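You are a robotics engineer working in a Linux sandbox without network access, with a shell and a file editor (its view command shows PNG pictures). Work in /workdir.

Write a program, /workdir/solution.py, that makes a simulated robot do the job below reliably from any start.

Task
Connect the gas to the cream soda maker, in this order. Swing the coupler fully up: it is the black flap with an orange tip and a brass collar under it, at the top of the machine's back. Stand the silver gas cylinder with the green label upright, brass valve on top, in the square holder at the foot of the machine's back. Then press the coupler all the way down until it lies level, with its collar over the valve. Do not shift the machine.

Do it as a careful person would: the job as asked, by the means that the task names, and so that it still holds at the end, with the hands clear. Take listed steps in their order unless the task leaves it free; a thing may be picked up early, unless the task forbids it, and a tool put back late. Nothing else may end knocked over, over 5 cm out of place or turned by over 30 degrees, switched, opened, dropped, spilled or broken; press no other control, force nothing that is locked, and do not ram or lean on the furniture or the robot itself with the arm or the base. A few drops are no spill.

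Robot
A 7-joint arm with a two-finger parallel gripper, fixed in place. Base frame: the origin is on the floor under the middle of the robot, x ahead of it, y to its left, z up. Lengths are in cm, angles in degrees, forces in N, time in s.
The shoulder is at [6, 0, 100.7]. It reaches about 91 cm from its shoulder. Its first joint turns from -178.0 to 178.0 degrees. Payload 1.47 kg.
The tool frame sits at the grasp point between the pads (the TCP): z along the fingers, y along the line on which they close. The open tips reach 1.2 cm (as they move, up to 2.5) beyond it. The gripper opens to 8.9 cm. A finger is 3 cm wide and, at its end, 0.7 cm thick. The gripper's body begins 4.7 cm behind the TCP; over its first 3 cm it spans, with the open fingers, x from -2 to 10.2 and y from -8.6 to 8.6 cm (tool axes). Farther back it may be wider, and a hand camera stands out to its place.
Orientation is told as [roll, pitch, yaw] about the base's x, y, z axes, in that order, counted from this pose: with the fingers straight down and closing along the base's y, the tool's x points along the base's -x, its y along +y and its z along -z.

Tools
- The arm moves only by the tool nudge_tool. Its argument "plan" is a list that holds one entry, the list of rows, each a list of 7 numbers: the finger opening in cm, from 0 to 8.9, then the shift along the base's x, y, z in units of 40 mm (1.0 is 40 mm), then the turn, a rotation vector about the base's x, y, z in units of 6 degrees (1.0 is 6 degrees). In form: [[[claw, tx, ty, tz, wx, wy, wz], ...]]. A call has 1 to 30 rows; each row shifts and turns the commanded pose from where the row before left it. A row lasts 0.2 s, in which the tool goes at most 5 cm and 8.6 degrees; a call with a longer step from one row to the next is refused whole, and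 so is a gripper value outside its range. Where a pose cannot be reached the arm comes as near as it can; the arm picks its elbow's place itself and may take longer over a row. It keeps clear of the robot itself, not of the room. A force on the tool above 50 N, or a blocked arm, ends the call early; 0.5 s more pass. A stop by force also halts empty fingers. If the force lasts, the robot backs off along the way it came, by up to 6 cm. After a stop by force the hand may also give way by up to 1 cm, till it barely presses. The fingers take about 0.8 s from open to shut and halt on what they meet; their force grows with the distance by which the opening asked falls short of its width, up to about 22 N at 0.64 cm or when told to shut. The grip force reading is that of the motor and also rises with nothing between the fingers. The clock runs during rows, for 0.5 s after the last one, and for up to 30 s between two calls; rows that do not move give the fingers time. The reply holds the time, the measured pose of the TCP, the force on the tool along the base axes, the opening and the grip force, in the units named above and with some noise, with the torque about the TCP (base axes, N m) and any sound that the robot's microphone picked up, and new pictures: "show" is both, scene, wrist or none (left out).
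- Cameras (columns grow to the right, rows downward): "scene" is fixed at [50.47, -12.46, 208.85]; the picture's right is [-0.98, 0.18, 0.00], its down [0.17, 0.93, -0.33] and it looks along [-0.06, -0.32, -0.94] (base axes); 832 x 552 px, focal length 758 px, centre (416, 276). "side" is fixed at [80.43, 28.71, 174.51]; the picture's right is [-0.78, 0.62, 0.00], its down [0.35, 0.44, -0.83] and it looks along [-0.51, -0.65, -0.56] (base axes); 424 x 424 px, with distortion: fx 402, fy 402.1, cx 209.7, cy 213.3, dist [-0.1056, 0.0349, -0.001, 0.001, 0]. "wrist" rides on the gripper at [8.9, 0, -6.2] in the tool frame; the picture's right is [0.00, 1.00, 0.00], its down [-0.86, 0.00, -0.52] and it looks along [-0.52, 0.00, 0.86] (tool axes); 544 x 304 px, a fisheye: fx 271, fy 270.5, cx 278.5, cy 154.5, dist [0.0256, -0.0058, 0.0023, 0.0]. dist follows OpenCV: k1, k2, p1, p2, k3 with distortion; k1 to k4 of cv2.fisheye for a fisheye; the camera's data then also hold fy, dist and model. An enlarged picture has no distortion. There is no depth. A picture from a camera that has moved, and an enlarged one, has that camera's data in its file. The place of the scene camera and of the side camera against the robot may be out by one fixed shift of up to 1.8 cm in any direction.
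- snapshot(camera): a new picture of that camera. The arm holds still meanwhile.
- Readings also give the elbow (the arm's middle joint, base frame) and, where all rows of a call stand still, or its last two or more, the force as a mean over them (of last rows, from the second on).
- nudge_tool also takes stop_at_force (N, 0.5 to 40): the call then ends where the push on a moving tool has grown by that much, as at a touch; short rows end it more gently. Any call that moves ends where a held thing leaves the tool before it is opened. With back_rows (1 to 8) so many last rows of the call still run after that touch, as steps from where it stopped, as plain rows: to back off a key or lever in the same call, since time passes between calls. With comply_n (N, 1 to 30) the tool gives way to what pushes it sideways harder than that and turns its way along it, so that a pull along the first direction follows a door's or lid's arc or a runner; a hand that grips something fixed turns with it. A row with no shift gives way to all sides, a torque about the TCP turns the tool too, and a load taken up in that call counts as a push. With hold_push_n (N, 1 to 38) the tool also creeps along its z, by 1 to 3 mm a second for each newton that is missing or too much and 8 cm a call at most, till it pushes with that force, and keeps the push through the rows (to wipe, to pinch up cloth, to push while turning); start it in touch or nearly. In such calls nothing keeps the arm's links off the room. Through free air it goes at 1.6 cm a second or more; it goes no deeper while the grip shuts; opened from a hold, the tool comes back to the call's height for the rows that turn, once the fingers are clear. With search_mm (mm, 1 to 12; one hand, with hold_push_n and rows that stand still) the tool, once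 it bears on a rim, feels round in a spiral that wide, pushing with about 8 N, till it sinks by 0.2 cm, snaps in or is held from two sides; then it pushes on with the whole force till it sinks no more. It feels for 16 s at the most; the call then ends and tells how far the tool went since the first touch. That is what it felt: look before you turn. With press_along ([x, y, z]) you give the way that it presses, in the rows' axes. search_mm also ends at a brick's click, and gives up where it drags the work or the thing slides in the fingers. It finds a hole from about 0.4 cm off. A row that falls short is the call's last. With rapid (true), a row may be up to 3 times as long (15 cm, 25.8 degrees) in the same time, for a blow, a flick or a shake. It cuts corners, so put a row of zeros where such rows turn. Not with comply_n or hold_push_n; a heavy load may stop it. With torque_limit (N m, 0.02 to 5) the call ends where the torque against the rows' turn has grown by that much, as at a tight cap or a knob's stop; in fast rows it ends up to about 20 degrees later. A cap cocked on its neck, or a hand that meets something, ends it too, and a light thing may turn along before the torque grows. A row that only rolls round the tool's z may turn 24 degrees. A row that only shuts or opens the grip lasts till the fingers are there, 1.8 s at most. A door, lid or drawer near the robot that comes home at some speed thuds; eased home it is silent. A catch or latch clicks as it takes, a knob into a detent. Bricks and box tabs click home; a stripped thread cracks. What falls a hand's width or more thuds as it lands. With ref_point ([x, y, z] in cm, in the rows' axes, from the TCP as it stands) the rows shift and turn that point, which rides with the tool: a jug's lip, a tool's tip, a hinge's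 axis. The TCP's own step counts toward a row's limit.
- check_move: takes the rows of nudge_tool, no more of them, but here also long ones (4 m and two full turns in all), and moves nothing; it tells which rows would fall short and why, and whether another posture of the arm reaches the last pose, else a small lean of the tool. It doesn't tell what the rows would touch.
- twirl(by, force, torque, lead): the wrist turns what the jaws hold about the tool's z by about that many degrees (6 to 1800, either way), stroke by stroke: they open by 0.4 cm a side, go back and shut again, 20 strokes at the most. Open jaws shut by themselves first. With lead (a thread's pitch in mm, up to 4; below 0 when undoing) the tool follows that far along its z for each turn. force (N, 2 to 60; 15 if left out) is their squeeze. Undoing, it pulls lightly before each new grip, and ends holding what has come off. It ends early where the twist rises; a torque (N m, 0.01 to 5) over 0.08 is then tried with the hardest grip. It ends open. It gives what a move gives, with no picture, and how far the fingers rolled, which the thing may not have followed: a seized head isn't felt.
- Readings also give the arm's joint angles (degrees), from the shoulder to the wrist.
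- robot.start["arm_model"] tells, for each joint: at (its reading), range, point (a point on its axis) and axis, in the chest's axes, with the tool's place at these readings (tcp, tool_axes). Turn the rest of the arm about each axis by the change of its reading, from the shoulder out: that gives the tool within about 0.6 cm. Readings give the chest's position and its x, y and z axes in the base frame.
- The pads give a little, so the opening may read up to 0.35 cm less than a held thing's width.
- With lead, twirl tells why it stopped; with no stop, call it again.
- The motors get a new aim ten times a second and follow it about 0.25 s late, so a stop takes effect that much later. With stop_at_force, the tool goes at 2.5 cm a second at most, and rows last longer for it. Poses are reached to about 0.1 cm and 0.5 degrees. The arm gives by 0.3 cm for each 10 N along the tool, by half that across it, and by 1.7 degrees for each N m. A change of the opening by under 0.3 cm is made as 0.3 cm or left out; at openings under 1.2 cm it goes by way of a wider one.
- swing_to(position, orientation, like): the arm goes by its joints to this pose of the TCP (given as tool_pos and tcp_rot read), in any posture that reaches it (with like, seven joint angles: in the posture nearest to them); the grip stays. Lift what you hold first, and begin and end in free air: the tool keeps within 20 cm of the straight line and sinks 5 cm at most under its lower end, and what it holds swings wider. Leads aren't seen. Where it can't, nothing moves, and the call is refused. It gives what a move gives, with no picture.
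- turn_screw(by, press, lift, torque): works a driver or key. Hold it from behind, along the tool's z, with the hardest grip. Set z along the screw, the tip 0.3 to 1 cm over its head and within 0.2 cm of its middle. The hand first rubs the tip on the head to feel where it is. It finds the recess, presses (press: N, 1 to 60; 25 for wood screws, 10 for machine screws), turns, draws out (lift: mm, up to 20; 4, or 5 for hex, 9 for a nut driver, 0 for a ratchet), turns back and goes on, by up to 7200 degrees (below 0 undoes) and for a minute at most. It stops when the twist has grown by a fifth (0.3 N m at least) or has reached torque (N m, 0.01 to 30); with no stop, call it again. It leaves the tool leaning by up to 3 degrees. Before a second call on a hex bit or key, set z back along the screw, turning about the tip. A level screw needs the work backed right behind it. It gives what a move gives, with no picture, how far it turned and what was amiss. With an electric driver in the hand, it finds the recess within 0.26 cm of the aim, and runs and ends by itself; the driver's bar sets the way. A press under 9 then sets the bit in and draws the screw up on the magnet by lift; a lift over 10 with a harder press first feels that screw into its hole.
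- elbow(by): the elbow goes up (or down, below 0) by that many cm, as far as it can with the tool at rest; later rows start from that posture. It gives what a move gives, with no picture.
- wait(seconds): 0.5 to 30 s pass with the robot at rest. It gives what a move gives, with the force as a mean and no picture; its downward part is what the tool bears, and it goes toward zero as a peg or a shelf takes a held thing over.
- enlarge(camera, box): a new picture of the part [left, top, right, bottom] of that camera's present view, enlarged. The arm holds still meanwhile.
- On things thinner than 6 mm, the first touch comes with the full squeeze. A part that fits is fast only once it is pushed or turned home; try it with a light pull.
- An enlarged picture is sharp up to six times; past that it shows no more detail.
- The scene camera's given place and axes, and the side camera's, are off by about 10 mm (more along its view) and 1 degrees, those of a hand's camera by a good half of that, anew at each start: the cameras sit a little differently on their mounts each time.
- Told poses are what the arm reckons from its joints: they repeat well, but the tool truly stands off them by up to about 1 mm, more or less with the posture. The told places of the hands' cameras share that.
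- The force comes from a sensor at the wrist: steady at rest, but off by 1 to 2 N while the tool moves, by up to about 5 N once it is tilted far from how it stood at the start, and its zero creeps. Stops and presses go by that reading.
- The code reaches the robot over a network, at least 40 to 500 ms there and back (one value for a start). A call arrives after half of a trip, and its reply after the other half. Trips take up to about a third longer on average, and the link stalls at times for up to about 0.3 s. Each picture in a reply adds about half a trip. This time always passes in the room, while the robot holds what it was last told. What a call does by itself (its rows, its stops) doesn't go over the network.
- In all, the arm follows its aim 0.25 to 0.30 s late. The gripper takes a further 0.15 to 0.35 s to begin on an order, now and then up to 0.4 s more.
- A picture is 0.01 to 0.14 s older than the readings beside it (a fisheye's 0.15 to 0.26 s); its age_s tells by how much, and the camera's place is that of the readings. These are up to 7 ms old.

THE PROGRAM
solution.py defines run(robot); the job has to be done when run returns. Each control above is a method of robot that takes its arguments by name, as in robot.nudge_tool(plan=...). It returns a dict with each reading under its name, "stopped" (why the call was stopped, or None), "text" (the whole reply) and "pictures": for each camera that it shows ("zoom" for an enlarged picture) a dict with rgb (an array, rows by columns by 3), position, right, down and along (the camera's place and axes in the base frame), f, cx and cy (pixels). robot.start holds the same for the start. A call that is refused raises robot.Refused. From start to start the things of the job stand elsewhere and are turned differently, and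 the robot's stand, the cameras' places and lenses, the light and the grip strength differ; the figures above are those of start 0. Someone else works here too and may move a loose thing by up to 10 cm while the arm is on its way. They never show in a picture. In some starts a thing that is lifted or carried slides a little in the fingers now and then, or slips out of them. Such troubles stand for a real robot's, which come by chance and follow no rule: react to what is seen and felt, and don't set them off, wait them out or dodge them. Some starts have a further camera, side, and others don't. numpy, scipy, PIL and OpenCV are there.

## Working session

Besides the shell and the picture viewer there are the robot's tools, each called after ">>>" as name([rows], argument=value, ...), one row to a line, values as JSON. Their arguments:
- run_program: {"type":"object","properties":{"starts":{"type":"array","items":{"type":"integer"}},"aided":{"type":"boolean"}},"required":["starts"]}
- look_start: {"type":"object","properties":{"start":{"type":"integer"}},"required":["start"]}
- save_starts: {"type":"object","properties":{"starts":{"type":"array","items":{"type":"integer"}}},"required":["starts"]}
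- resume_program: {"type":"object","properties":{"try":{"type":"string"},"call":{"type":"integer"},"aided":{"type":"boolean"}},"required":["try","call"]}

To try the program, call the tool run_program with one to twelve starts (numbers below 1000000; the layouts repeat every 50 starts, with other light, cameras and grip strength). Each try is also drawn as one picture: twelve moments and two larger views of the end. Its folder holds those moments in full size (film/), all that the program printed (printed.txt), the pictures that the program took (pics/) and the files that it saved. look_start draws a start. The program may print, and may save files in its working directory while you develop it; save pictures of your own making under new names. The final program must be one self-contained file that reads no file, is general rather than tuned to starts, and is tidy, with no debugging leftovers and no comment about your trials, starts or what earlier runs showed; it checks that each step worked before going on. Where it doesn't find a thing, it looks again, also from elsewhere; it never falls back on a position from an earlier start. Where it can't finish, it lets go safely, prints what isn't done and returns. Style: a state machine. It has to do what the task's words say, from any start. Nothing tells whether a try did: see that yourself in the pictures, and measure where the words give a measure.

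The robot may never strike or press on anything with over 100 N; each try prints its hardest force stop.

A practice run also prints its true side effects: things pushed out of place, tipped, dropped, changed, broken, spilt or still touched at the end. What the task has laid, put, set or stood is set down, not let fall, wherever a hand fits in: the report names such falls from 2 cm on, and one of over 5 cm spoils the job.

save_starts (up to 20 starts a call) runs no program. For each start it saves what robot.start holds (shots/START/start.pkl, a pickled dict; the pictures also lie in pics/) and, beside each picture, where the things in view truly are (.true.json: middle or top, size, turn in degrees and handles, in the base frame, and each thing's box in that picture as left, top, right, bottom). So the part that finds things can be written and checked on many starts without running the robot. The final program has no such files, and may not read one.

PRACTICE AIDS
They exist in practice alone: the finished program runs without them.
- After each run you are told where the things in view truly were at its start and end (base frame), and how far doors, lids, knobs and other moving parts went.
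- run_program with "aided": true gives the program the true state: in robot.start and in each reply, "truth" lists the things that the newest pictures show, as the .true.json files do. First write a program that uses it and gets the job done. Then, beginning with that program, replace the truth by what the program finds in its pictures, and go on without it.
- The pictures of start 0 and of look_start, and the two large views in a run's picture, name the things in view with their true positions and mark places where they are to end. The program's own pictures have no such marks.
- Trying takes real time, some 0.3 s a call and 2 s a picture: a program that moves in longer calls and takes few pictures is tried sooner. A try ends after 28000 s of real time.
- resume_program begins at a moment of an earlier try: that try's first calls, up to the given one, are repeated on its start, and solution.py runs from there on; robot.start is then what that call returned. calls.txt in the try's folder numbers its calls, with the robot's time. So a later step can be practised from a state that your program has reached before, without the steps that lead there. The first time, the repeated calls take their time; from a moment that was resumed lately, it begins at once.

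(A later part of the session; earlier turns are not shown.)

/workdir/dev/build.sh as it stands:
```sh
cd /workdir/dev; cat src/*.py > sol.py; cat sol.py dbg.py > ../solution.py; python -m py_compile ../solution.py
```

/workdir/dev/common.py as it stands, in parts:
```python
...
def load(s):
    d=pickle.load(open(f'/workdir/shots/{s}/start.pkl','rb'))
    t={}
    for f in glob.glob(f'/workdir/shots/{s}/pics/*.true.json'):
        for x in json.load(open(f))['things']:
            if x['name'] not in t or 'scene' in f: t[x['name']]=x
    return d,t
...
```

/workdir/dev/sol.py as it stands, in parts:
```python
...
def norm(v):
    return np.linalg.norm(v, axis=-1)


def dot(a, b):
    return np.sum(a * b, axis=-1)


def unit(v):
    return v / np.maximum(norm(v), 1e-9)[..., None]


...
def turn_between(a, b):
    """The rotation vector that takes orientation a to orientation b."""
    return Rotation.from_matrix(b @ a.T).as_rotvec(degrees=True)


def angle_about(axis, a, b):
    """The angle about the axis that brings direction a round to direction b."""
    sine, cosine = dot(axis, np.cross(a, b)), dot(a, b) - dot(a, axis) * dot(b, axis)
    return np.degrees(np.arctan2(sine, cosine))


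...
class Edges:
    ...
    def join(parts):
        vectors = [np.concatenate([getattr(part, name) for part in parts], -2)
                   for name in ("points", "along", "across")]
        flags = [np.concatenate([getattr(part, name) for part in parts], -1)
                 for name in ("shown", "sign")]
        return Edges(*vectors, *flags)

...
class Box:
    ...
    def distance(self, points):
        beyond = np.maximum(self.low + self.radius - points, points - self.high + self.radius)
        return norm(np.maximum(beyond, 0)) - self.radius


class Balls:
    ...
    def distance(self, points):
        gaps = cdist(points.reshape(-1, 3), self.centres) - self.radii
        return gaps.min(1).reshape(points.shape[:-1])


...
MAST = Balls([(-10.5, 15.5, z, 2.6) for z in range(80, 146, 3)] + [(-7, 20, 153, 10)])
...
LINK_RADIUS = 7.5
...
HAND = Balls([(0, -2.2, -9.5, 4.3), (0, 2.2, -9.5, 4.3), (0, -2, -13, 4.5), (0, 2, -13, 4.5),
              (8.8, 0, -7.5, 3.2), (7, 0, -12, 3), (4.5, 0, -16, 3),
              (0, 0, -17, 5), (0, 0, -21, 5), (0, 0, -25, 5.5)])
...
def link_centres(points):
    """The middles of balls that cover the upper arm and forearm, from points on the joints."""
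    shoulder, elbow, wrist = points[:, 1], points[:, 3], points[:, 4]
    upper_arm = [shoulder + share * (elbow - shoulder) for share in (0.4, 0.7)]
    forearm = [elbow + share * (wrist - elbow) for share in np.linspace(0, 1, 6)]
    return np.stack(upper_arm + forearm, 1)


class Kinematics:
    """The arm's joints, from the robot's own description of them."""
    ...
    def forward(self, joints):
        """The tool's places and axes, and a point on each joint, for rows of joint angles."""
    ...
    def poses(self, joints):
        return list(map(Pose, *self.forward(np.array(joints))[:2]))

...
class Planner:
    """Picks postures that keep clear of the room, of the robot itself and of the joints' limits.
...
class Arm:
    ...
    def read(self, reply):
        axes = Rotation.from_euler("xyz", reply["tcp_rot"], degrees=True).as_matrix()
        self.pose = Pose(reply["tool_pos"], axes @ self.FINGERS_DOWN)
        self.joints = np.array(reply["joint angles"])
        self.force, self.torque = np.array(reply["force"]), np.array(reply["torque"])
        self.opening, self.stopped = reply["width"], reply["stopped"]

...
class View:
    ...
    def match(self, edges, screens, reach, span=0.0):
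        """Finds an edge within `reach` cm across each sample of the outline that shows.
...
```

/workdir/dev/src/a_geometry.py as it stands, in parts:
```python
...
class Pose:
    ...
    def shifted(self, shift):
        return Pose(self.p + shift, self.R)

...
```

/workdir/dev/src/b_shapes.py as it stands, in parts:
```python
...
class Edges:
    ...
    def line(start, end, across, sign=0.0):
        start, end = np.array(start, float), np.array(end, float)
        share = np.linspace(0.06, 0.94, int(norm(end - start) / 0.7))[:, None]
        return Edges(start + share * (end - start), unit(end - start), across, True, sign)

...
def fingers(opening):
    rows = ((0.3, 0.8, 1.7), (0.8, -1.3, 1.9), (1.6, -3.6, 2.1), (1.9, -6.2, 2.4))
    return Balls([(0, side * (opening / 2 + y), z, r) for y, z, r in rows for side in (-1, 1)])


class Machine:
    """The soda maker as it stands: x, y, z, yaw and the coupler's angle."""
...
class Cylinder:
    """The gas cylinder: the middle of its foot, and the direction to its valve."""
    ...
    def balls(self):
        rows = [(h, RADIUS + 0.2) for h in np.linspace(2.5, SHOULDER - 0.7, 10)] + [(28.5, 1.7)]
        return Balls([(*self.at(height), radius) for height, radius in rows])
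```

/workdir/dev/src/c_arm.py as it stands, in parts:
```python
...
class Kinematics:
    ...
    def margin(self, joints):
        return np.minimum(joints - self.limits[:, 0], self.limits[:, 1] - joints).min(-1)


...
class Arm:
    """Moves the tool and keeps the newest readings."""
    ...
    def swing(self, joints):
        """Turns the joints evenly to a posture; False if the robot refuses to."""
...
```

```bash
cd /workdir/dev; cat > dig.py <<'E'
import sys,re,glob,numpy as np
def nums(s): return [float(x) for x in re.findall(r'-?\d+\.?\d*',s)]
for d in sorted(sum((glob.glob(f'/workdir/runs/{a}*') for a in sys.argv[1:]),[]),key=lambda d:(d.split('/')[-1][:3],int(d.split('start')[1]))):
    try: T=open(d+'/full.txt').read()
    except OSError: continue
    gaps=[float(x) for x in re.findall(r' gap (-?\d+\.\d)',T)]
    off=[int(x) for x in re.findall(r'off-like (\d+)',T)]
    def sh(name): return [nums(x) for x in re.findall(r'fit '+name+r' .*shares \[(.*)\]',T)]
    tb=[max(x) for x in sh('track_body')]; tc=[max(x) for x in sh('track_coupler')]
    cal=sh('Eyes.calibrate')
    sl=[(round(nums(a)[0],1),round(nums(a)[1]),float(b)) for a,b in re.findall(r'fit measure_slide \[(.*)\] shares \[(.*)\]',T)]
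    ang=[round(nums(a)[0],1) for a in re.findall(r'fit track_coupler \[(.*?)\]',T)]
    pk=T.split('== pick_up')[1].split('==')[0] if '== pick_up' in T else ''
    ev=re.findall(r'evidence wrist .* (\S+)$',pk,re.M)
    print(d.split('/')[-1],'gap',min(gaps),'off>10:',[o for o in off if o>10],'ref',T.count('REFUSED'),'body %.2f cpl %.2f'%(min(tb,default=0),min(tc,default=0)),'cal %.2f'%min(cal[-1] if cal else [0]),ang,'ev',' '.join(ev),'slide',sl,'side' if ' side' in T else '',T.count('thud')*'THUD')
E
python dig.py 017 018; grep -v "^      fit\|^        evid" ../runs/018_start6/full.txt | cut -c1-230 | sed -n 1,40p
```

```text
017_start1 gap 2.4 off>10: [101, 12, 211, 11, 12, 21, 11] ref 0 body 0.91 cpl 0.78 cal 0.79 [-3.2, 110.2, 110.2, 110.3, 110.1, 110.2, 110.2, 110.2, 110.1] ev 0.65 0.79 0.71 0.78 slide [(0.2, 0, 0.79), (0.6, 1, 0.7), (6.9, -2, 0.5)] side THUD
017_start3 gap 3.3 off>10: [58, 28, 71] ref 0 body 0.91 cpl 0.74 cal 0.75 [-3.1, 110.3, 110.3, -0.8] ev 0.77 0.77 0.79 0.82 slide [(-0.3, 0, 0.88), (-0.1, 0, 0.88)] side 
017_start13 gap 0.1 off>10: [48, 11] ref 0 body 0.90 cpl 0.75 cal 0.84 [-3.2, 109.9, 109.5, -1.6] ev 0.64 0.74 0.79 0.75 slide [(-0.3, 0, 0.88), (-0.3, 0, 0.83)] side 
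018_start0 gap 4.4 off>10: [30] ref 0 body 0.84 cpl 0.70 cal 0.85 [-3.1, 109.9, 109.8, -0.5] ev 0.71 0.79 0.78 0.78 slide [(-0.9, 0, 0.74), (-0.2, 0, 0.79)] side 
018_start2 gap 2.5 off>10: [47, 63] ref 0 body 0.87 cpl 0.83 cal 0.82 [-2.8, 110.1, 110.0, -0.4] ev 0.66 0.72 0.73 0.79 slide [(-0.1, 0, 0.82), (0.2, 0, 0.8)] side 
018_start4 gap 3.7 off>10: [26, 24] ref 0 body 0.87 cpl 0.72 cal 0.89 [-3.0, 110.1, 110.1, -0.5] ev 0.72 0.78 0.76 0.74 slide [(-0.3, -2, 0.62), (-0.3, -2, 0.81)] side 
018_start5 gap 3.9 off>10: [] ref 0 body 0.84 cpl 0.79 cal 0.83 [-3.2, 110.1, 109.9, -0.6] ev 0.69 0.76 0.75 0.79 slide [(-0.1, 1, 0.67), (-0.1, 0, 0.75)] side 
018_start6 gap 4.8 off>10: [77, 11, 11, 11, 11, 11, 30, 12, 27] ref 0 body 0.91 cpl 0.80 cal 0.79 [-3.2, 110.1, 110.2, 0.0] ev 0.7 0.78 0.77 0.74 slide [(-0.3, 0, 0.8), (-0.3, 0, 0.87)] side 
018_start7 gap 8.2 off>10: [53] ref 0 body 0.87 cpl 0.78 cal 0.87 [-3.2, 110.1, 109.9, -0.1] ev 0.68 0.77 0.77 0.79 slide [(2.4, 2, 0.81), (2.9, 2, 0.76)] side 
018_start8 gap 2.4 off>10: [27, 50, 26] ref 0 body 0.88 cpl 0.83 cal 0.91 [-2.9, 110.2, 109.9, -0.5] ev 0.68 0.79 0.74 0.75 slide [(-0.1, 1, 0.7), (-0.2, 0, 0.9)] side 
018_start16 gap 2.9 off>10: [] ref 1 body 0.82 cpl 0.74 cal 0.83 [-3.1, 110.0, 109.4, -1.1] ev 0.6 0.72 0.76 0.69 slide [(-0.2, 0, 0.81), (-1.3, 0, 0.77)] side 
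018_start19 gap 1.2 off>10: [27, 11, 14, 50] ref 0 body 0.86 cpl 0.78 cal 0.82 [-2.8, 110.2, 109.9, -0.1] ev 0.69 0.78 0.72 0.74 slide [(-0.1, 0, 0.81), (-0.1, 0, 0.87)] side 
018_start20 gap 3.5 off>10: [105, 64] ref 0 body 0.89 cpl 0.67 cal 0.86 [-3.0, 110.4, 110.6, -0.1] ev 0.7 0.74 0.76 0.75 slide [(3.7, 0, 0.75), (3.7, 0, 0.85)] side 
== locate
   #1 pic 0 scene true cyl [ 44.9 -30.9 105. ] tilt 0 in hand [-12.33 -28.06  17.85]
   -> State.SURVEY machine [68.9   0.9  90.   19.49 -3.  ] cyl (array([ 44.65, -31.78,  90.  ]), array([-33.76, -22.72,   0.  ]), array([0., 0., 1.])) cpu 0.8
== survey
   #2 nudge t=2.6 [-35.53   8.64  40.05] [-93 -37  35  76  28 132 136] gap 9.8 F [0.  0.2 0. ] T [-0.03  0.    0.  ] w 8.87 rows 5  
   #3 swing t=4.1 [-22.68   5.16  42.2 ] [-88 -44  38  86  41 100 136] gap 8.6 F [ 0.   0.1 -0.3] T [-0.02 -0.01  0.01] w 8.87 off-like 2   
   #4 pic 1 scene true cyl [-33.23 -21.97  15.  ] tilt 0 in hand [ 17.6  -22.21  28.  ]
   #5 pic 2 wrist true cyl [-33.23 -21.97  15.  ] tilt 0 in hand [ 17.6  -22.21  28.  ]
   #6 pic 3 side true cyl [-33.23 -21.97  15.  ] tilt 0 in hand [ 17.6  -22.21  28.  ]
   #7 swing t=7.8 [-13.71  14.3   41.18] [-14   2  57  78 -60 108 150] gap 12.4 F [ 0.  -0.1  0.3] T [0.02 0.07 0.02] w 8.87 off-like 77 [-86. -61.  55.  83.  16.  84. 105.]  
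   #8 swing t=9.2 [-13.73  14.21  41.1 ] [-32   2  75  78 -62 108 150] gap 12.4 F [ 1.  -0.2 -0.5] T [-0.02  0.08 -0.03] w 8.87 off-like 11 [-40.   5.  86.  78. -65. 110. 151.]  
   #9 swing t=10.1 [-13.76  14.26  41.15] [-32   2  75  78 -62 108 150] gap 12.4 F [ 0.1 -0.4  0. ] T [0.02 0.05 0.03] w 8.87 off-like 11 [-40.   5.  86.  78. -65. 110. 151.]  
   #10 swing t=10.9 [-13.76  14.26  41.15] [-32   2  75  78 -62 108 150] gap 12.4 F [ 0.  -0.2 -0.1] T [0.   0.04 0.02] w 8.87 off-like 11 [-40.   5.  86.  78. -65. 110. 151.]  
   #11 swing t=11.8 [-13.76  14.26  41.15] [-32   2  75  78 -62 108 150] gap 12.4 F [ 0.1 -0.2  0.1] T [0.01 0.05 0.02] w 8.87 off-like 11 [-40.   5.  86.  78. -65. 110. 151.]  
   #12 swing t=12.7 [-13.76  14.26  41.15] [-32   2  75  78 -62 108 150] gap 12.4 F [ 0.  -0.2 -0.1] T [-0.01  0.04  0.03] w 8.87 off-like 11 [-40.   5.  86.  78. -65. 110. 151.]  
Setback in SURVEY: the arm does not take the planned way
== recover
   #13 wait t=13.8 [-13.76  14.26  41.15] [-32   2  75  78 -62 108 150] gap 12.4 F [ 0.1 -0.3  0. ] T [0.01 0.05 0.02] w 8.87   
   #14 nudge t=16.6 [-15.32  23.65  49.72] [  44   34   51   21 -118  138  126] gap 9.7 F [0.  0.  0.1] T [0.   0.05 0.02] w 8.87 rows 11  
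   -> State.LOCATE machine [68.9   0.9  90.   19.49 -3.  ] cyl (array([ 44.65, -31.78,  90.  ]), array([-33.76, -22.72,   0.  ]), array([0., 0., 1.])) cpu 0.0
== locate
   #15 pic 4 scene true cyl [ 44.9 -30.9 105. ] tilt 0 in hand [18.84 17.64 54.23]
   -> State.SURVEY machine [68.92  0.88 90.   19.47 -3.  ] cyl (array([ 44.64, -31.81,  90.  ]), array([-33.79, -22.72,   0.  ]), array([0., 0., 1.])) cpu 1.0
== survey
   #16 swing t=19.6 [-13.32  20.09  51.62] [ 36  18  24  41 -79 121 132] gap 11.3 F [ 0.3 -0.2 -0.1] T [-0.02  0.05  0.  ] w 8.87 off-like 1   
   #17 swing t=21.1 [-14.72   9.11  46.14] [ 22   2   6  60 -42 105 137] gap 12.3 F [ 0.2 -0.2 -0.1] T [0.   0.04 0.01] w 8.87 off-like 5 [ 27.   2.   0.  60. -41. 105. 137.]  
   #18 swing t=22.8 [-21.43  -3.19  41.66] [ 16 -14 -23  80  -2  88 142] gap 12.6 F [ 0.   0.1 -0.4] T [-0.02 -0.03  0.  ] w 8.87 off-like 3   
   #19 pic 5 scene true cyl [-33.24 -21.96  15.  ] tilt 0 in hand [ 24.2  -11.18  22.18]
   #20 pic 6 wrist true cyl [-33.24 -21.96  15.  ] tilt 0 in hand [ 24.2  -11.18  22.18]
   #21 pic 7 side true cyl [-33.24 -21.96  15.  ] tilt 0 in hand [ 24.2  -11.18  22.18]
   #22 swing t=25.1 [-19.51   3.11  40.73] [ 20 -34  -6 114 -44  61 112] gap 10.6 F [ 0.  -0.1 -0.2] T [-0.02  0.01  0.03] w 8.87 off-like 2   
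   #23 pic 8 wrist true cyl [-33.24 -21.96  15.  ] tilt 0 in hand [15.32 26.87 22.85]
   #24 swing t=26.7 [-14.    16.1   41.76] [ 24 -22  14 111 -68  75  84] gap 9.7 F [-0.4 -0.2 -0.4] T [-0.05 -0.03  0.09] w 8.87 off-like 2   
   #25 pic 9 wrist true cyl [-33.24 -21.96  15.  ] tilt 0 in hand [-20.14  36.9   27.69]
   #26 swing t=29.1 [-9.47 17.36 30.22] [ 13 -28   7 130 -39  28  46] gap 8.4 F [-0.1 -0.2 -0.1] T [-0.01 -0.01  0.06] w 8.87 off-like 1   
   #27 swing t=30.9 [-13.3    7.45  34.21] [ -8 -32   0 146 -40 -19  37] gap 4.8 F [ 0.  -0.6 -0.2] T [-0.02 -0.01  0.11] w 8.87 off-like 30 [  2. -33.  -1. 149. -10. -18.   9.]  
   #28 swing t=32.3 [-13.28   7.44  34.17] [  1 -33  -1 149 -15 -18  13] gap 6.4 F [-0.2 -0.6  0.2] T [-0.03  0.02  0.1 ] w 8.87 off-like 1   
   #29 pic 10 scene true cyl [-33.24 -21.96  15.  ] tilt 0 in hand [-20.63  33.51  -9.05]
   #30 pic 11 wrist true cyl [-33.24 -21.96  15.  ] tilt 0 in hand [-20.63  33.51  -9.05]
   #31 pic 12 side true cyl [-33.24 -21.96  15.  ] tilt 0 in hand [-20.63  33.51  -9.05]
```

```bash
cd /workdir/dev; cat > sw.py <<'E'
import sys,re,glob,numpy as np
from common import load
from sol import *
np.set_printoptions(precision=0,suppress=True,linewidth=200)
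K=Kinematics(load(13)[0])
def nums(s): return np.array([float(x) for x in re.findall(r'-?\d+\.?\d*',s)])
for d in sorted(sum((glob.glob(f'/workdir/runs/{a}*') for a in sys.argv[1:]),[])):
    prev=None; st=''
    for l in open(d+'/full.txt'):
        if l.startswith('=='): st=l[3:9]
        m=re.match(r'\s+#(\d+) (swing|nudge|wait) t=(\S+) \[(.*?)\] \[(.*?)\] gap (\S+)',l)
        if not m: continue
        q=nums(m[5]); k=re.search(r'off-like (\d+) \[(.*?)\]',l)
        if k and int(k[1])>15:
            like=nums(k[2]); pts=K.forward(np.array([like,q]))[2]; pl=Planner(K,[],HAND)
            mg=(MAST.distance(link_centres(pts))-LINK_RADIUS).min(1)
            print(d[-8:],st.strip(),m[1],'from',prev,'like',like.astype(int),'got',q.astype(int),'mast %.0f %.0f'%tuple(mg),'elbow d %.0f'%norm(pts[0,3]-pts[1,3]),'gap',m[6])
        prev=q.astype(int)
E
python sw.py 017 018
```

```text
7_start1 survey 7 from [  40  -22  -31   81  -40  105 -149] like [  63  -54  -67   61  -12   98 -113] got [ -38   27  -67   55   88  132 -150] mast 18 19 elbow d 19 gap 10.8
7_start1 survey 12 from [   2   40 -129   89   88  117 -112] like [  28   55 -147  120  105  117  -79] got [-115   -8   30   93 -106  -78   99] mast 18 14 elbow d 22 gap 12.6
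7_start1 carry 58 from [-89 -54  60 128 -25  40  76] like [-98 -52  66 114 -24  57  77] got [-88 -35  67 112 -44  67  91] mast 11 10 elbow d 9 gap 9.9
_start13 survey 14 from [110 -41 -23 136  22  21 -40] like [115 -42 -14 154   0 -14  -9] got [125 -42 -10 150  47 -16 -51] mast 5 0 elbow d 2 gap 0.1
7_start3 survey 7 from [-97 -14  50  70  39 112 141] like [-75 -65  49  92  14  84 103] got [-24 -17  55  89 -44  98 144] mast 5 6 elbow d 23 gap 5.9
7_start3 survey 14 from [  8 -40  11 137 -36  29  46] like [  5 -46  -3 156 -14 -13  11] got [  1 -45  -7 153 -42 -13  36] mast 7 6 elbow d 1 gap 6.3
7_start3 press_ 70 from [ 33 -26 -15 106 -39  52  17] like [ 53 -53 -52 119 -12  18 -27] got [ 15 -29 -32 114  59  32 -76] mast 16 12 elbow d 16 gap 11.6
8_start0 survey 7 from [  32  -34  -37   86  -31   93 -136] like [ 18 -45 -49 103  -1  62 -99] got [ -11  -28  -40  102   28   67 -119] mast 12 8 elbow d 11 gap 7.8
_start19 survey 3 from [  77  -38  -35   76  -28  132 -152] like [  42  -59  -33   63  -64  124 -163] got [  23  -46  -52   65  -37  109 -174] mast 15 12 elbow d 7 gap 9.8
_start19 press_ 69 from [ 12 -30 -70  82  15  55 -29] like [ 15 -45 -72  94   6  26 -49] got [  6 -19 -84  90  56  40 -78] mast 12 12 elbow d 12 gap 11.8
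8_start2 survey 8 from [  37  -53  -38   94  -37   96 -121] like [ 23 -63 -46 101 -18  74 -91] got [ -19  -31  -43  100   29   78 -125] mast 12 6 elbow d 19 gap 5.6
8_start2 press_ 70 from [-128   35  120   88  -16   49    8] like [-128   65  136   95   -5   25  -39] got [-155   40  130   91   58   40  -76] mast 17 13 elbow d 14 gap 10.5
_start20 survey 8 from [ 156  -35  -53   75  -25   96 -167] like [ 170  -43  -81   65    3   89 -119] got [  65   18  -39   59   70  114 -146] mast 19 13 elbow d 15 gap 11.4
_start20 survey 17 from [-35  33 107 107  12  39 -48] like [-50  63 146 129 -18  13 -78] got [ -74   52  160  126   46   20 -125] mast 17 11 elbow d 12 gap 9.5
8_start4 survey 7 from [  87  -34  -22   93  -14   90 -152] like [  79  -36  -42  103   23   73 -119] got [  53  -25  -30  102   40   81 -131] mast 17 14 elbow d 8 gap 12.1
8_start4 survey 13 from [ 43 -35  -4 132  44  28 -49] like [ 48 -42  17 152  32 -14 -19] got [ 52 -40  19 148  56 -16 -41] mast 7 6 elbow d 1 gap 6.5
8_start6 survey 7 from [-88 -44  38  86  41 100 136] like [-86 -61  55  83  16  84 105] got [-14   2  57  78 -60 108 150] mast 8 13 elbow d 25 gap 12.4
8_start6 survey 27 from [ 13 -28   7 130 -39  28  46] like [  2 -33  -1 149 -10 -18   9] got [ -8 -32   0 146 -40 -19  37] mast 7 5 elbow d 2 gap 4.8
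8_start6 press_ 85 from [-98  28 123 102 -22  27  -9] like [-99  51 133 117 -10  14 -45] got [-108   44  139  116   17   15  -65] mast 19 17 elbow d 5 gap 10.2
8_start7 survey 7 from [  37  -45  -46   77  -42  102 -151] like [  37  -55  -63   74  -16   84 -105] got [  30  -18 -103   72   37   90 -134] mast 15 14 elbow d 15 gap 11.7
8_start8 survey 3 from [  84   -3  -65   59   -3  122 -163] like [  65  -47  -35   87  -34  102 -151] got [  38  -35  -34   89  -14   93 -166] mast 17 14 elbow d 9 gap 11.3
8_start8 survey 8 from [  40  -36  -34   88  -15   94 -166] like [  48  -35  -65   86   19   85 -125] got [  -2   -6  -47   83   52  102 -145] mast 15 14 elbow d 13 gap 12.5
8_start8 survey 16 from [  3 -40 -32 124  35  37 -30] like [ 16 -48 -18 155   4 -11 -17] got [ 18 -48 -13 154  30 -11 -39] mast 10 11 elbow d 0 gap 10.1
```

```bash
cd /workdir/dev; sed -n 1,12p ../runs/018_start6/calls.txt | cut -c1-300; ls ../runs/018_start6; python - <<'E'
import pickle,numpy as np
np.set_printoptions(precision=2,suppress=True,linewidth=200)
for r in ('018_start6','018_start0'):
    L=pickle.load(open(f'/workdir/runs/{r}/log.pkl','rb')); m=L['start']['arm_model']
    print({k:np.array(v) if k!='note' else v for k,v in m.items()} if r=='018_start6' else '')
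E
```

```text
1 0.1 s enlarge
2 2.6 s nudge_tool
3 4.1 s swing_to
4 4.3 s enlarge
5 4.5 s enlarge
6 4.7 s enlarge
7 7.8 s swing_to
8 9.2 s swing_to
9 10.1 s swing_to
10 10.9 s swing_to
11 11.8 s swing_to
12 12.7 s swing_to
calls.txt
film
film.png
full.txt
log.pkl
pics
printed.txt
solution.py
{'at': array([-90.02, -49.53,  32.64,  97.27,  29.66, 123.73, 129.99]), 'range': array([[-175.,  175.],
       [-116.,  118.],
       [-175.,  175.],
       [  -3.,  181.],
       [-175.,  175.],
       [ -95.,  178.],
       [-175.,  175.]]), 'point': array([[ 6.  ,  0.  ,  0.  ],
       [ 6.  ,  0.  ,  0.  ],
       [ 6.01, 22.29, 19.02],
       [ 8.84, 19.42, 22.38],
       [27.69,  2.85, 46.95],
       [27.69,  2.85, 46.95],
       [32.57, -2.93, 37.23]]), 'axis': array([[ 0.  ,  0.  ,  1.  ],
       [ 1.  , -0.  ,  0.  ],
       [ 0.  ,  0.76,  0.65],
       [ 0.84,  0.35, -0.41],
       [ 0.53, -0.64,  0.55],
       [ 0.77,  0.64,  0.  ],
       [ 0.  ,  0.  , -1.  ]]), 'slides': array([False, False, False, False, False, False, False]), 'tcp': array([32.58, -2.88, 22.25]), 'tool_axes': array([[-1., -0., -0.],
       [-0.,  1.,  0.],
       [ 0.,  0., -1.]])}
```

```bash
cd /workdir/dev; cat > sw2.py <<'E'
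import sys,re,glob,numpy as np
from common import load
from sol import *
np.set_printoptions(precision=1,suppress=True,linewidth=200)
K=Kinematics(load(13)[0])
def nums(s): return np.array([float(x) for x in re.findall(r'-?\d+\.?\d*',s)])
rows=[]
for d in sorted(sum((glob.glob(f'/workdir/runs/{a}*') for a in sys.argv[1:]),[])):
    prev=None
    for l in open(d+'/full.txt'):
        m=re.match(r'\s+#(\d+) (swing|nudge|wait) t=(\S+) \[(.*?)\] \[(.*?)\] gap (\S+)',l)
        if not m: continue
        q=nums(m[5]); k=re.search(r'off-like (\d+) (\[(.*?)\])?',l)
        if k and prev is not None:
            like=nums(k[3]) if k[3] else q
            def feat(b):
                P,R,pts=K.forward(np.linspace(prev,b,21)); line=np.linspace(P[0],P[-1],50)
                return [min(P[0,2],P[-1,2])-P[:,2].min(), cdist(P,line).min(1).max(), np.abs(b-prev).max(), norm(P[0]-P[-1])]
            PP=K.poses(np.vstack([like,like+.01*np.eye(7)])); J=np.array([np.r_[(x.p-PP[0].p)/100,np.radians(turn_between(PP[0].R,x.R))] for x in PP[1:]]).T/np.radians(.01)
            rows.append([int(k[1]),*feat(like),*feat(q)[:3],100*np.linalg.svd(J)[1][-1],*like])
        prev=q
rows=np.array(rows); np.save('sw.npy',rows)
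bad=rows[:,0]>15
print(len(rows),bad.sum())
for name,c in zip(['sink','dev','maxdq','dist','sinkG','devG','maxdqG','smin'],range(1,9)):
    print(name,'good',np.percentile(rows[~bad,c],[0,10,50,90,100]),'bad',np.percentile(rows[bad,c],[0,10,50,90,100]))
print(rows[bad][:,:9])
E
python sw2.py 017 018
```

```text
286 23
sink good [0.  0.  0.  0.3 1.5] bad [0.  0.  0.  0.5 1.5]
dev good [0.  0.  0.7 2.1 4.7] bad [0.1 0.4 1.2 3.1 7. ]
maxdq good [ 0.   6.  30.  46.8 58. ] bad [17.  30.2 39.  47.8 51. ]
dist good [ 0.   1.   8.8 20.6 39.4] bad [ 2.9  8.1 11.7 23.4 45. ]
sinkG good [0.  0.  0.  0.1 1.5] bad [ 0.   0.   0.   5.2 17.1]
devG good [0.  0.  0.7 2.1 4.7] bad [ 0.2  1.2  2.5  6.8 47.4]
maxdqG good [ 0.   4.  30.  46.8 56. ] bad [ 27.   42.4  59.  100.4 211. ]
smin good [ 1.   6.3 11.8 16.7 19.3] bad [ 7.6  9.5 13.6 16.8 19.2]
[[101.    0.    3.5  36.   21.    5.3   7.  128.    7.7]
 [211.    0.3   1.4  33.   12.6  17.1  47.4 211.   18.5]
 [ 21.    0.    0.1  17.    2.9   0.    0.2  27.   15.4]
 [ 48.    0.    1.1  35.   11.7   0.    1.7  37.   13.3]
 [ 58.    1.5   3.   51.   20.7   5.5   6.1  83.   14. ]
 [ 28.    0.2   0.7  42.    8.2   0.    1.3  42.   13.7]
 [ 71.    0.    3.2  44.   18.8   2.2   2.5  98.   16.8]
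 [ 30.    0.    1.3  37.    8.1   0.7   2.4  59.   14.2]
 [ 27.    0.    7.   36.   45.    0.    8.3  54.    9.5]
 [ 50.    0.    0.4  29.   11.7   0.    1.1  49.   12.3]
 [ 47.    0.    0.5  30.    7.5   0.2   2.1  66.   15.4]
 [ 63.    0.    2.8  47.   24.    0.    1.3  84.   14.6]
 [105.    0.    0.1  48.    9.4   0.    5.4  95.    7.6]
 [ 64.    0.    2.5  39.   30.9   0.    2.6  77.   19.2]
 [ 26.    0.4   1.4  37.    8.6   1.    2.6  54.   13.6]
 [ 24.    0.6   1.2  42.   12.3   0.    1.8  44.   11.6]
 [ 77.    0.    0.3  31.   11.6   2.7   5.  101.   12.2]
 [ 30.    0.2   0.9  46.   11.8   0.    1.6  47.   11.2]
 [ 27.    0.    0.7  36.   10.8   0.    0.9  56.   16.6]
 [ 53.    0.    0.7  46.    8.6   4.8   6.3  79.   10.2]
 [ 27.    0.6   2.5  44.   20.2   1.1   3.6  46.   13.3]
 [ 50.    0.2   1.   41.    9.    1.2   2.8  67.    9.8]
 [ 26.    0.    3.   48.   19.4   0.    2.4  48.   14.1]]
```

```bash
cd /workdir/dev; cat src/a_geometry.py src/b_shapes.py src/c_arm.py > ../solution.py; cat >> ../solution.py <<'E'
np.set_printoptions(precision=1,suppress=True,linewidth=200)
def run(robot):
    arm=Arm(robot); K=arm.kinematics
    def go(q,n=1,say=None):
        q=np.array(q,float); q0=arm.joints.copy()
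        for k in range(1,n+1):
            t=q0+(q-q0)*k/n
            try: ok=arm.swing(t)
            except Setback as e: ok=str(e)
        if say: print(say,ok,'off',np.abs(arm.joints-q).max().round(1),arm.joints,'pose err',(arm.pose.p-K.poses([arm.joints])[0].p).round(2)*10)
    arm.line([arm.pose.shifted(12*Z)],8)
    A=[-88,-44,38,86,41,100,136]; B=[-86,-61,55,83,16,84,105]
    go(A,3,'A'); go(B,1,'B direct'); go(B,1,'B again'); go(B,1,'B again')
    go(A,4,'A'); go(B,2,'B in 2'); go(A,1,'A direct'); go(A,3,'A');  go(B,4,'B in 4'); go(B,1,'B again')
    for k in range(7):
        for d in (-3,3):
            go(A,3); C=np.array(B,float); C[k]+=d; go(C,1,f'B j{k+1}{d:+}')
E
```

```text
(no output)
```

>>> run_program(starts=[6])

```text
start 6: the program ran to its end; ended at 126 s after 78 calls; force stops 0; side effects: none; picture: runs/019_start6/film.png
truly, at the start (base frame, cm): gas cylinder coupler middle [69.0, 0.9, 124.2], turned to -3.0 degrees (shut -3.0, open 110.0); spare gas cylinder middle [44.9, -30.9, 105.0], turned 30.0 degrees; gas cylinder bay top [68.8, 1.7, 92.0], turned 20.0 degrees; soda maker gas button middle [73.0, -10.0, 125.4], slid to -0.0 (shut 0.0, open 0.4); soda maker middle [71.1, -4.8, 107.5], turned 20.0 degrees; soda maker clamp middle [73.2, -10.6, 117.7], slid to 0.02 (shut 0.0, open 3.8)
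truly, at the end (base frame, cm): gas cylinder coupler middle [69.0, 0.9, 124.2], turned to -3.0 degrees (shut -3.0, open 110.0); spare gas cylinder middle [44.9, -30.9, 105.0], turned 30.0 degrees; gas cylinder bay top [68.8, 1.7, 92.0], turned 20.0 degrees; soda maker gas button middle [73.0, -10.0, 125.4], slid to -0.0 (shut 0.0, open 0.4); soda maker clamp middle [73.2, -10.6, 117.7], slid to 0.02 (shut 0.0, open 3.8); soda maker middle [71.1, -4.8, 107.5], turned 20.0 degrees
truly, parts that move: gas cylinder coupler turns from -3 (shut) to 110 (open) degrees: -3 at the start, -3 to -3 on the way, -3 at the end; soda maker gas button slides from 0 (shut) to 4 (open) mm: -0 at the start, -0 to -0 on the way, -0 at the end; soda maker clamp slides from 0 (shut) to 38 (open) mm: 0.2 at the start, 0.2 to 0.2 on the way, 0.2 at the end
A True off 1.6 [-86.4 -43.2  38.   86.3  40.   99.1 136.7] pose err [-0.2 -0.3 -0.4]
B direct True off 74.7 [-16.3  -0.4  55.7  79.3 -58.7 105.6 149.1] pose err [-0.1  0.2  0.2]
B again True off 40.0 [-65.9 -31.   72.3  82.4 -24.   86.4 131. ] pose err [ 0.1 -0.3 -0.3]
B again True off 38.4 [-66.6 -32.2  71.6  82.5 -22.4  85.9 130.1] pose err [ 0.1 -0.  -0.3]
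A True off 2.5 [-85.5 -42.8  38.1  86.2  38.9  98.7 137.4] pose err [ 0.3 -0.3 -0.1]
B in 2 True off 12.3 [-79.3 -52.4  60.8  83.6   3.7  82.1 113.1] pose err [ 0.1 -0.1  0. ]
A direct True off 2.6 [-85.4 -42.7  38.1  86.4  39.   98.5 137.3] pose err [ 0.1  0.8 -0. ]
A True off 2.5 [-85.5 -42.7  38.2  86.3  38.9  98.5 137.3] pose err [-0.   0.7 -0.1]
B in 4 True off 15.7 [-77.6 -49.7  62.3  83.5   0.3  82.2 115.3] pose err [-0.2  0.3 -0. ]
B again True off 15.7 [-77.7 -49.7  62.3  83.3   0.3  82.4 115.3] pose err [-0.   0.9 -0. ]
B j1-3 True off 74.9 [-21.4  -0.1  58.2  78.9 -58.9 106.1 149.2] pose err [ 0.1 -0.2 -0.2]
B j1+3 True off 60.9 [-52.5 -13.   81.1  80.5 -44.9  96.2 142.6] pose err [ 0.2 -0.  -0.4]
B j2-3 True off 80.2 [-10.6   3.   55.8  78.7 -64.2 110.  151. ] pose err [ 0.2 -0.5  0.1]
B j2+3 True off 68.7 [-24.1  -3.6  57.5  79.6 -52.7 101.6 146.7] pose err [-0.1  0.2  0.1]
B j3-3 True off 70.1 [-31.5  -6.3  64.9  79.4 -54.1 102.6 146.9] pose err [ 0.4 -0.  -0.3]
B j3+3 True off 41.1 [-68.4 -29.2  77.9  82.2 -25.1  86.7 131.5] pose err [ 0.1 -0.1 -0.6]
B j4-3 True off 80.7 [-12.5   3.6  58.5  75.4 -64.7 109.4 149. ] pose err [ 0.4 -0.2  0.2]
B j4+3 True off 68.5 [-25.8  -4.4  58.8  82.6 -52.5 102.2 148.2] pose err [-0.   0.  -0.1]
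B j5-3 True off 74.5 [-16.6   0.1  57.   78.8 -61.5 108.6 148.4] pose err [ 0.3 -0.1 -0.1]
B j5+3 True off 75.3 [-13.2  -0.3  52.3  79.2 -56.3 103.5 149.7] pose err [ 0.1 -0.3  0.2]
B j6-3 True off 77.2 [-11.2   0.2  51.3  78.5 -61.2 104.2 148.6] pose err [-0.1  0.  -0.4]
B j6+3 True off 72.2 [-26.7  -0.3  65.9  79.  -56.2 107.7 149.5] pose err [-0.2  0.1  0.1]
B j7-3 True off 75.2 [-16.3   0.4  56.4  78.6 -59.2 106.6 146. ] pose err [-0.4  0.2  0.5]
B j7+3 True off 75.2 [-10.8  -0.4  50.3  79.3 -58.6 105.6 152.1] pose err [ 0.2 -0.4  0.2]
```

```bash
cd /workdir/dev; cat src/a_geometry.py src/b_shapes.py src/c_arm.py > ../solution.py; cat >> ../solution.py <<'E'
import pickle
def run(robot):
    arm=Arm(robot); K=arm.kinematics; rng=np.random.default_rng(1); data=[]
    m=Machine([68.8,1.7,90,20,-3]); c=Cylinder([44.9,-30.9,90]); pl=Planner(K,[m,c.balls()],HAND+fingers(8.9))
    arm.line([arm.pose.shifted(16*Z)],8)
    for n in range(420):
        for tries in range(2000):
            q=arm.joints+rng.normal(0,20,7)
            if K.margin(q)<8 or q[3]<30 or abs(q[1])>75 or q[5]<-50: continue
            p,room=pl.room(np.linspace(arm.joints,q,6)[1:])
            if (room>(8,3,22)).all() and p[-1,0]>5: break
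        else: break
        q0=arm.joints.copy()
        try: ok=arm.swing(q)
        except Setback as e: ok=None
        data.append((q0,q,arm.joints.copy(),ok))
    pickle.dump((data,{k:v for k,v in robot.start.items() if k!='pictures'}),open('sw.pkl','wb')); print(len(data))
E
```

```text
(no output)
```

>>> run_program(starts=[6], aided=true)

```text
start 6: the program ran to its end; ended at 738 s after 421 calls; force stops 0; side effects: none; picture: runs/020_start6/film.png
truly, at the start (base frame, cm): gas cylinder coupler middle [69.0, 0.9, 124.2], turned to -3.0 degrees (shut -3.0, open 110.0); spare gas cylinder middle [44.9, -30.9, 105.0], turned 30.0 degrees; gas cylinder bay top [68.8, 1.7, 92.0], turned 20.0 degrees; soda maker gas button middle [73.0, -10.0, 125.4], slid to -0.0 (shut 0.0, open 0.4); soda maker middle [71.1, -4.8, 107.5], turned 20.0 degrees; soda maker clamp middle [73.2, -10.6, 117.7], slid to 0.02 (shut 0.0, open 3.8)
truly, at the end (base frame, cm): gas cylinder coupler middle [69.0, 0.9, 124.2], turned to -3.0 degrees (shut -3.0, open 110.0); spare gas cylinder middle [44.9, -30.9, 105.0], turned 30.0 degrees; gas cylinder bay top [68.8, 1.7, 92.0], turned 20.0 degrees
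truly, parts that move: gas cylinder coupler turns from -3 (shut) to 110 (open) degrees: -3 at the start, -3 to -3 on the way, -3 at the end; soda maker gas button slides from 0 (shut) to 4 (open) mm: -0 at the start, -0 to -0 on the way, -0 at the end; soda maker clamp slides from 0 (shut) to 38 (open) mm: 0.2 at the start, 0.2 to 0.2 on the way, 0.2 at the end
420
```

```bash
cd /workdir/dev; sh build.sh; cat > sw3.py <<'E'
import pickle,numpy as np
from sol import *
np.set_printoptions(precision=2,suppress=True,linewidth=200)
data,start=pickle.load(open('/workdir/runs/020_start6/sw.pkl','rb')); K=Kinematics(start)
def null(q):
    PP=K.poses(np.vstack([q,q+.01*np.eye(7)])); J=np.array([np.r_[(x.p-PP[0].p)/100,np.radians(turn_between(PP[0].R,x.R))] for x in PP[1:]]).T/np.radians(.01)
    u,s,v=np.linalg.svd(J); return v[-1],s[-1]
q0,L,G=(np.array([d[k] for d in data]) for k in range(3)); ok=np.array([d[3] for d in data])
off=np.abs(G-L).max(1); N=np.array([null(q)[0] for q in L]); S=np.array([null(q)[1] for q in L]); drift=dot(G-L,N)
if __name__=='__main__':
    print('refused',np.sum(ok==False),'err',np.sum(ok==None)); print(np.histogram(off[ok==True],[0,.5,1,2,3,4,5,7,10,15,20,30,50,100,400]))
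    good=(ok==True)&(off<6)
    # quadratic objective: drift = N . W (q_home - q)
    A=np.hstack([N,N*L]); w=np.linalg.lstsq(A[good],drift[good],rcond=None)[0]; print(w,'home',-w[:7]/w[7:],'resid',np.std(A[good]@w-drift[good]),'of',np.std(drift[good]))
    E=K.forward(L)[2][:,3]; dE=(K.forward(L+.1*N)[2][:,3]-E)/.1
    A2=dE; w2=np.linalg.lstsq(A2[good],drift[good],rcond=None)[0]; print(w2,'resid',np.std(A2[good]@w2-drift[good]))
    import matplotlib; matplotlib.use('Agg')
E
python sw3.py 2>&1 | tail -12
```

```text
refused 18 err 0
(array([25, 46, 81, 67, 42, 28, 42, 31, 14,  5,  6,  5,  4,  6]), array([  0. ,   0.5,   1. ,   2. ,   3. ,   4. ,   5. ,   7. ,  10. ,  15. ,  20. ,  30. ,  50. , 100. , 400. ]))
[ 1.18 -0.37  1.41  8.48  1.93  0.37  1.61 -0.03 -0.1  -0.03 -0.03 -0.03 -0.01 -0.02] home [ 36.19  -3.84  45.41 245.35  72.25  32.43  70.44] resid 2.9572030774059486 of 3.7430917421229224
[-11.35   8.54   8.09] resid 3.4839815571937853
Traceback (most recent call last):
  File "/workdir/dev/sw3.py", line 17, in <module>
    import matplotlib; matplotlib.use('Agg')
    ^^^^^^^^^^^^^^^^^
ModuleNotFoundError: No module named 'matplotlib'
```

```bash
cd /workdir/dev; cat > sw4.py <<'E'
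from sw3 import *
good=(ok==True)&(off<12)
def manip(q):
    PP=K.poses(np.vstack([q,q+.01*np.eye(7)])); J=np.array([np.r_[(x.p-PP[0].p)/100,np.radians(turn_between(PP[0].R,x.R))] for x in PP[1:]]).T/np.radians(.01)
    return np.prod(np.linalg.svd(J)[1])
dM=np.array([(manip(q+n)-manip(q-n)) for q,n in zip(L,N)])
P=K.forward(L)[2]; E=P[:,3]; dE=(K.forward(L+.1*N)[2][:,3]-E)/.1
F=dict(lin=np.hstack([N,N*L]),cub=np.hstack([N,N*L,N*L**2,N*L**3]),frm=dot(N,q0-L)[:,None],frm7=N*(q0-L),man=dM[:,None],elb=np.hstack([dE,dE*(E-K.shoulder)]),home=dot(N,np.array(start['joint angles'])-L)[:,None])
def fit_(A):
    w=np.linalg.lstsq(A[good],drift[good],rcond=None)[0]; r=A[good]@w-drift[good]; return w,np.std(r),np.median(np.abs(r))
print('raw',np.std(drift[good]),np.median(np.abs(drift[good])))
for k,A in F.items(): w,s,m=fit_(A); print(k,'%.2f %.2f'%(s,m),w if len(w)<8 else '')
w,s,m=fit_(np.hstack(list(F.values()))); print('all',s,m)
for i in np.argsort(-off*(ok==True))[:24]: print(q0[i].round(),L[i].round(),G[i].round(),'%.0f'%off[i],'%.2f'%S[i])
E
python sw4.py
```

```text
raw 5.578241941289745 3.1868588139617122
lin 4.27 1.95 
cub 4.14 2.04 
frm 5.12 2.99 [0.12]
frm7 5.08 3.03 [0.09 0.22 0.16 0.25 0.11 0.06 0.12]
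man 5.58 3.17 [-202.76]
elb 5.22 3.04 [ -15.01   12.19  -48.38 -215.23 -215.23 -212.5 ]
home 5.04 2.59 [0.02]
all 3.89908560394118 2.114371148616816
[ 114.   34. -139.   92.   -3.   85.  157.] [  93.   74. -150.  100.    1.   98.  149.] [  49.  -22.    0.   91.  -64.  147. -144.] 293 0.16
[ 53. -11.  -6.  92.  52.  80. 101.] [ 92. -27. -27. 114.  75.  78. 127.] [  -8.   30.   91.   79. -128.  -68.  -41.] 203 0.16
[ -42.   34.  117.   32. -118.  -48.  -54.] [ -65.   57.  130.   47. -108.  -30.  -46.] [-32.  32. -44.  32.   8. -61.  -1.] 174 0.02
[-120.   -1.   45.   49.  127.  146.  136.] [-106.   -5.   61.   66.  128.  126.  108.] [ 61. -18. -70.  64.  90. 105. 102.] 166 0.04
[ 127.  -34.  -41.   30. -152.  148.   91.] [ 129.  -56.  -60.   45. -162.  137.   85.] [-32.  26.  16.  41. -66. 107.  97.] 162 0.05
[  33.    5.  -25.   64. -146.  -20.  -62.] [  62.  -54.  -29.   43. -158.   -5.  -40.] [-82.  19. -42.  39. -10. -47. -25.] 147 0.04
[-18.  51. 105.  48.  -0. 107. 158.] [-39.  56.  96.  44.  33. 111. 163.] [-21.  37.  20.  40.  91. 132. 153.] 76 0.05
[  85.   30. -126.   93.   65.  139.  128.] [  49.   58. -151.   87.   59.  133.  123.] [ 124.   29. -159.   93.   16.  100.  160.] 75 0.14
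[  84.   46. -146.  120.  -45.   -3.   31.] [  98.   65. -126.   75.  -59.   19.    5.] [ 106.   18.  -66.   76. -125.   64.    3.] 66 0.10
[ 45. -22. -12.  70.   1.  49. 100.] [ 65. -57. -19.  63.   4.  31. 117.] [ 42. -47. -36.  60.  55.  42.  95.] 51 0.09
[-59.  14.  46.  26.  -0.   6.  16.] [-41.  -2.  65.  53.  -1. -11.  25.] [ -3.   3.  24.  45. -38.  -7.  63.] 42 0.00
[ 90. -51. -36. 106. 127. 119.  41.] [ 83. -73. -25. 121. 144.  89.  49.] [ 46. -58. -22. 123. 172. 102.  76.] 37 0.20
[ 58. -66. -64. 142. 105. 113.  28.] [ 77. -74. -55. 104.  85. 112.  10.] [ 58. -44. -70. 105. 117. 144.  16.] 32 0.18
[101. -36. -52. 109.  76.  49. 140.] [ 88. -59. -54.  96. 100.  24. 114.] [ 59. -28. -61. 100. 122.  55. 128.] 31 0.12
[ 17.  -4. -42.  85. -99. -32.  26.] [   5.    1.   15.   74. -106.  -18.   12.] [  34.    0.  -16.   75. -104.  -19.   10.] 31 0.01
[ 112.   38.  -84.  102. -158.  112.   16.] [  96.   62. -115.   72. -143.   88.   27.] [ 103.   43.  -96.   74. -169.   96.   13.] 27 0.11
[-33.   8.   7.  66.  40. 136.  78.] [ 15.   1.   2.  85.  36. 142.  92.] [ -8.   1.  26.  85.  35. 141.  92.] 24 0.13
[104. -69. -54. 124.  82. 169.  -8.] [102. -71. -55. 108. 100. 122.   1.] [ 88. -51. -62. 110. 123. 142.   9.] 23 0.18
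[ 34. -44.  -5.  78. -81. 122. -97.] [ 41. -65. -53. 102. -72.  84. -83.] [ 25. -46. -60. 104. -50.  65. -92.] 22 0.17
[-132.   -3.   46.   73.   97.  138.  147.] [-141.   -2.   64.   49.  130.  147.  137.] [-120.   -1.   45.   49.  127.  146.  136.] 21 0.01
[  38.   -5.  -26.   75. -140.  -45.  -51.] [  16.    4.   -5.   64. -154.  -19.  -56.] [  33.    5.  -25.   64. -146.  -20.  -62.] 20 0.03
[-83.  14.  38.  25. -30. -15.  34.] [-77.  11.  64.  34.   1.   2.  14.] [-59.  14.  46.  26.  -0.   6.  16.] 18 0.01
[  94.   16. -127.   69.   61.  163.  122.] [  97.   48. -128.   57.   66.  160.  118.] [ 110.   34. -111.   60.   48.  146.  130.] 18 0.07
[-32.  32. -44.  32.   8. -61.  -1.] [-19.  22. -21.  34.  -2. -33.  -4.] [-16.  25. -38.  31.   3. -32.   5.] 17 0.02
```

```bash
cd /workdir/dev; cat > sw5.py <<'E'
from sw3 import *
R=np.load('sw.npy'); 
def feats(Q):
    P=K.forward(Q)[2]; s,e,w=P[:,1],P[:,3],P[:,4]; line=unit(w-s)
    sw=angle_about(line,np.tile(Z,(len(Q),1)),e-s)
    return dict(ez=(e-s)[:,2],sw=np.abs(sw),ex=(e-s)[:,0],ey=(e-s)[:,1],ewz=(e-w)[:,2],j2=np.abs(Q[:,1]),j4=Q[:,3],j5=np.abs(Q[:,4]),j6=Q[:,5],j7=np.abs(Q[:,6]),j3=np.abs(Q[:,2]))
m=(ok==True)&(S>0.05)
Q=np.vstack([L[m],R[:,9:]]); O=np.r_[off[m],R[:,0]]; f=feats(Q)
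for k,v in f.items():
    e=np.percentile(v,np.linspace(0,100,9)); b=np.clip(np.digitize(v,e)-1,0,7)
    print(k.ljust(4),' '.join('%5.0f:%4.1f/%2d'%(e[i],np.median(O[b==i]),np.sum(O[b==i]>15)) for i in range(8)))
fl,fg=feats(L[m]),feats(G[m]); d=fg['ez']-fl['ez']
print('elbow rise by drift',np.percentile(d,[0,5,25,50,75,95,100]))
print('refused:'); 
for i in np.flatnonzero(ok==False): print(q0[i].round(),L[i].round(),'%.2f'%S[i])
E
python sw5.py
```

```text
ez      11: 4.0/21    21: 2.0/ 7    24: 2.0/ 1    25: 2.0/ 4    27: 1.1/ 1    28: 1.7/ 1    29: 2.9/ 2    29: 2.4/ 1
sw       0: 3.0/ 5     4: 2.0/ 0    10: 2.0/ 4    21: 1.4/ 0    31: 1.2/ 0    41: 2.0/ 1    52: 3.0/ 9    72: 3.0/19
ex     -23: 2.0/11   -11: 1.0/ 5    -4: 2.0/ 2    -1: 2.3/ 6     2: 2.8/ 6     4: 2.9/ 3     8: 2.0/ 1    13: 2.0/ 4
ey     -28: 3.0/17   -14: 2.4/ 5    -8: 2.4/ 2    -4: 1.6/ 1    -1: 2.0/ 3     2: 2.0/ 1     7: 2.0/ 1    14: 2.5/ 8
ewz    -35: 2.7/ 8   -26: 2.0/ 7   -20: 2.3/11   -16: 2.0/ 2   -12: 2.0/ 3   -10: 2.0/ 2    -5: 2.0/ 0     2: 2.0/ 5
j2       0: 4.4/ 3     8: 2.0/ 0    17: 2.0/ 0    24: 1.0/ 1    29: 1.5/ 2    36: 2.0/ 1    42: 2.2/ 9    49: 4.0/22
j4      41: 2.5/ 4    63: 2.3/ 5    74: 2.0/ 2    84: 2.5/ 5    93: 2.0/ 6   102: 2.0/ 4   112: 2.0/ 6   126: 2.0/ 6
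j5       0: 2.0/12    14: 2.9/ 9    30: 1.6/ 3    42: 1.2/ 0    53: 2.7/ 4    68: 2.0/ 4    91: 2.3/ 3   114: 2.3/ 3
j6     -78: 3.0/ 5     2: 1.6/ 8    34: 2.0/ 1    57: 1.0/ 2    71: 2.0/ 9    88: 2.0/ 6   108: 2.2/ 4   131: 4.0/ 3
j7       0: 2.0/ 7    15: 2.0/ 5    40: 2.0/ 3    65: 2.0/ 4    87: 2.1/ 7   106: 1.4/ 6   123: 2.4/ 3   139: 3.0/ 3
j3       0: 2.2/ 3    12: 2.4/ 4    23: 1.8/ 6    36: 2.0/ 2    49: 2.0/10    65: 1.6/ 4    89: 3.0/ 1   117: 2.0/ 8
elbow rise by drift [-2.76 -0.21 -0.03  0.01  0.12  1.12 16.83]
refused:
[-44.   1. -76.  33.  50. 121.  59.] [ 18. -13. -91.  50.  49.  86.  72.] 0.03
[-87.  33.  32.  53.  45. 167. 146.] [-111.   36.   54.   58.   49.  159.  157.] 0.07
[-93.  21.  51.  60.  14. 150. 158.] [-98.  35.  65.  69.  49. 166. 152.] 0.07
[-101.   -2.   14.   78.   30.  165.  139.] [-86. -38.  30.  78.   1. 167. 155.] 0.11
[-132.   -3.   46.   73.   97.  138.  147.] [-135.   11.   16.   93.   88.  155.  116.] 0.14
[-120.   -1.   45.   49.  127.  146.  136.] [-96.   1.  69.  95. 143. 136. 127.] 0.05
[ 63.   3. -99.  62.  57. 131. 137.] [ 90. -32. -83.  73.  70.  99. 154.] 0.08
[  63.  -10. -100.   56.   38.  148.  139.] [  97.  -32. -114.   63.   46.  150.  132.] 0.08
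[  63.  -10. -100.   56.   38.  148.  139.] [ 75. -37. -91.  49.  50. 165. 165.] 0.05
[  85.   30. -126.   93.   65.  139.  128.] [ 114.   13. -154.   94.   70.  168.  144.] 0.10
[  92.  -25.  -67.   54. -140.  157. -161.] [  98.  -65.  -67.   80. -159.  111. -135.] 0.12
[  39.  -17.   11.   65. -131.  151. -141.] [   9.    3.  -34.   70. -116.  138. -145.] 0.09
[  63.    8.  -72.   46.  -40.   88. -143.] [  80.   22.  -91.   63.  -35.   48. -166.] 0.05
[  63.    8.  -72.   46.  -40.   88. -143.] [  60.    8.  -85.   63.  -86.   71. -131.] 0.02
[-23. -33. -27.  98.  91. 126. 119.] [-22.  -8. -43. 122. 106. 131. 130.] 0.14
[ -5. -31. -33. 141.  73. 152.  77.] [ -2. -36. -14. 142. 116. 166.  89.] 0.12
[ 26. -39. -44. 110. 102. 135.  85.] [  0. -44. -16. 138. 140. 143.  77.] 0.20
[-39.   7.   3.  33.  84.  96. 139.] [-67.  32.  -1.  52. 122. 114. 147.] 0.07
```

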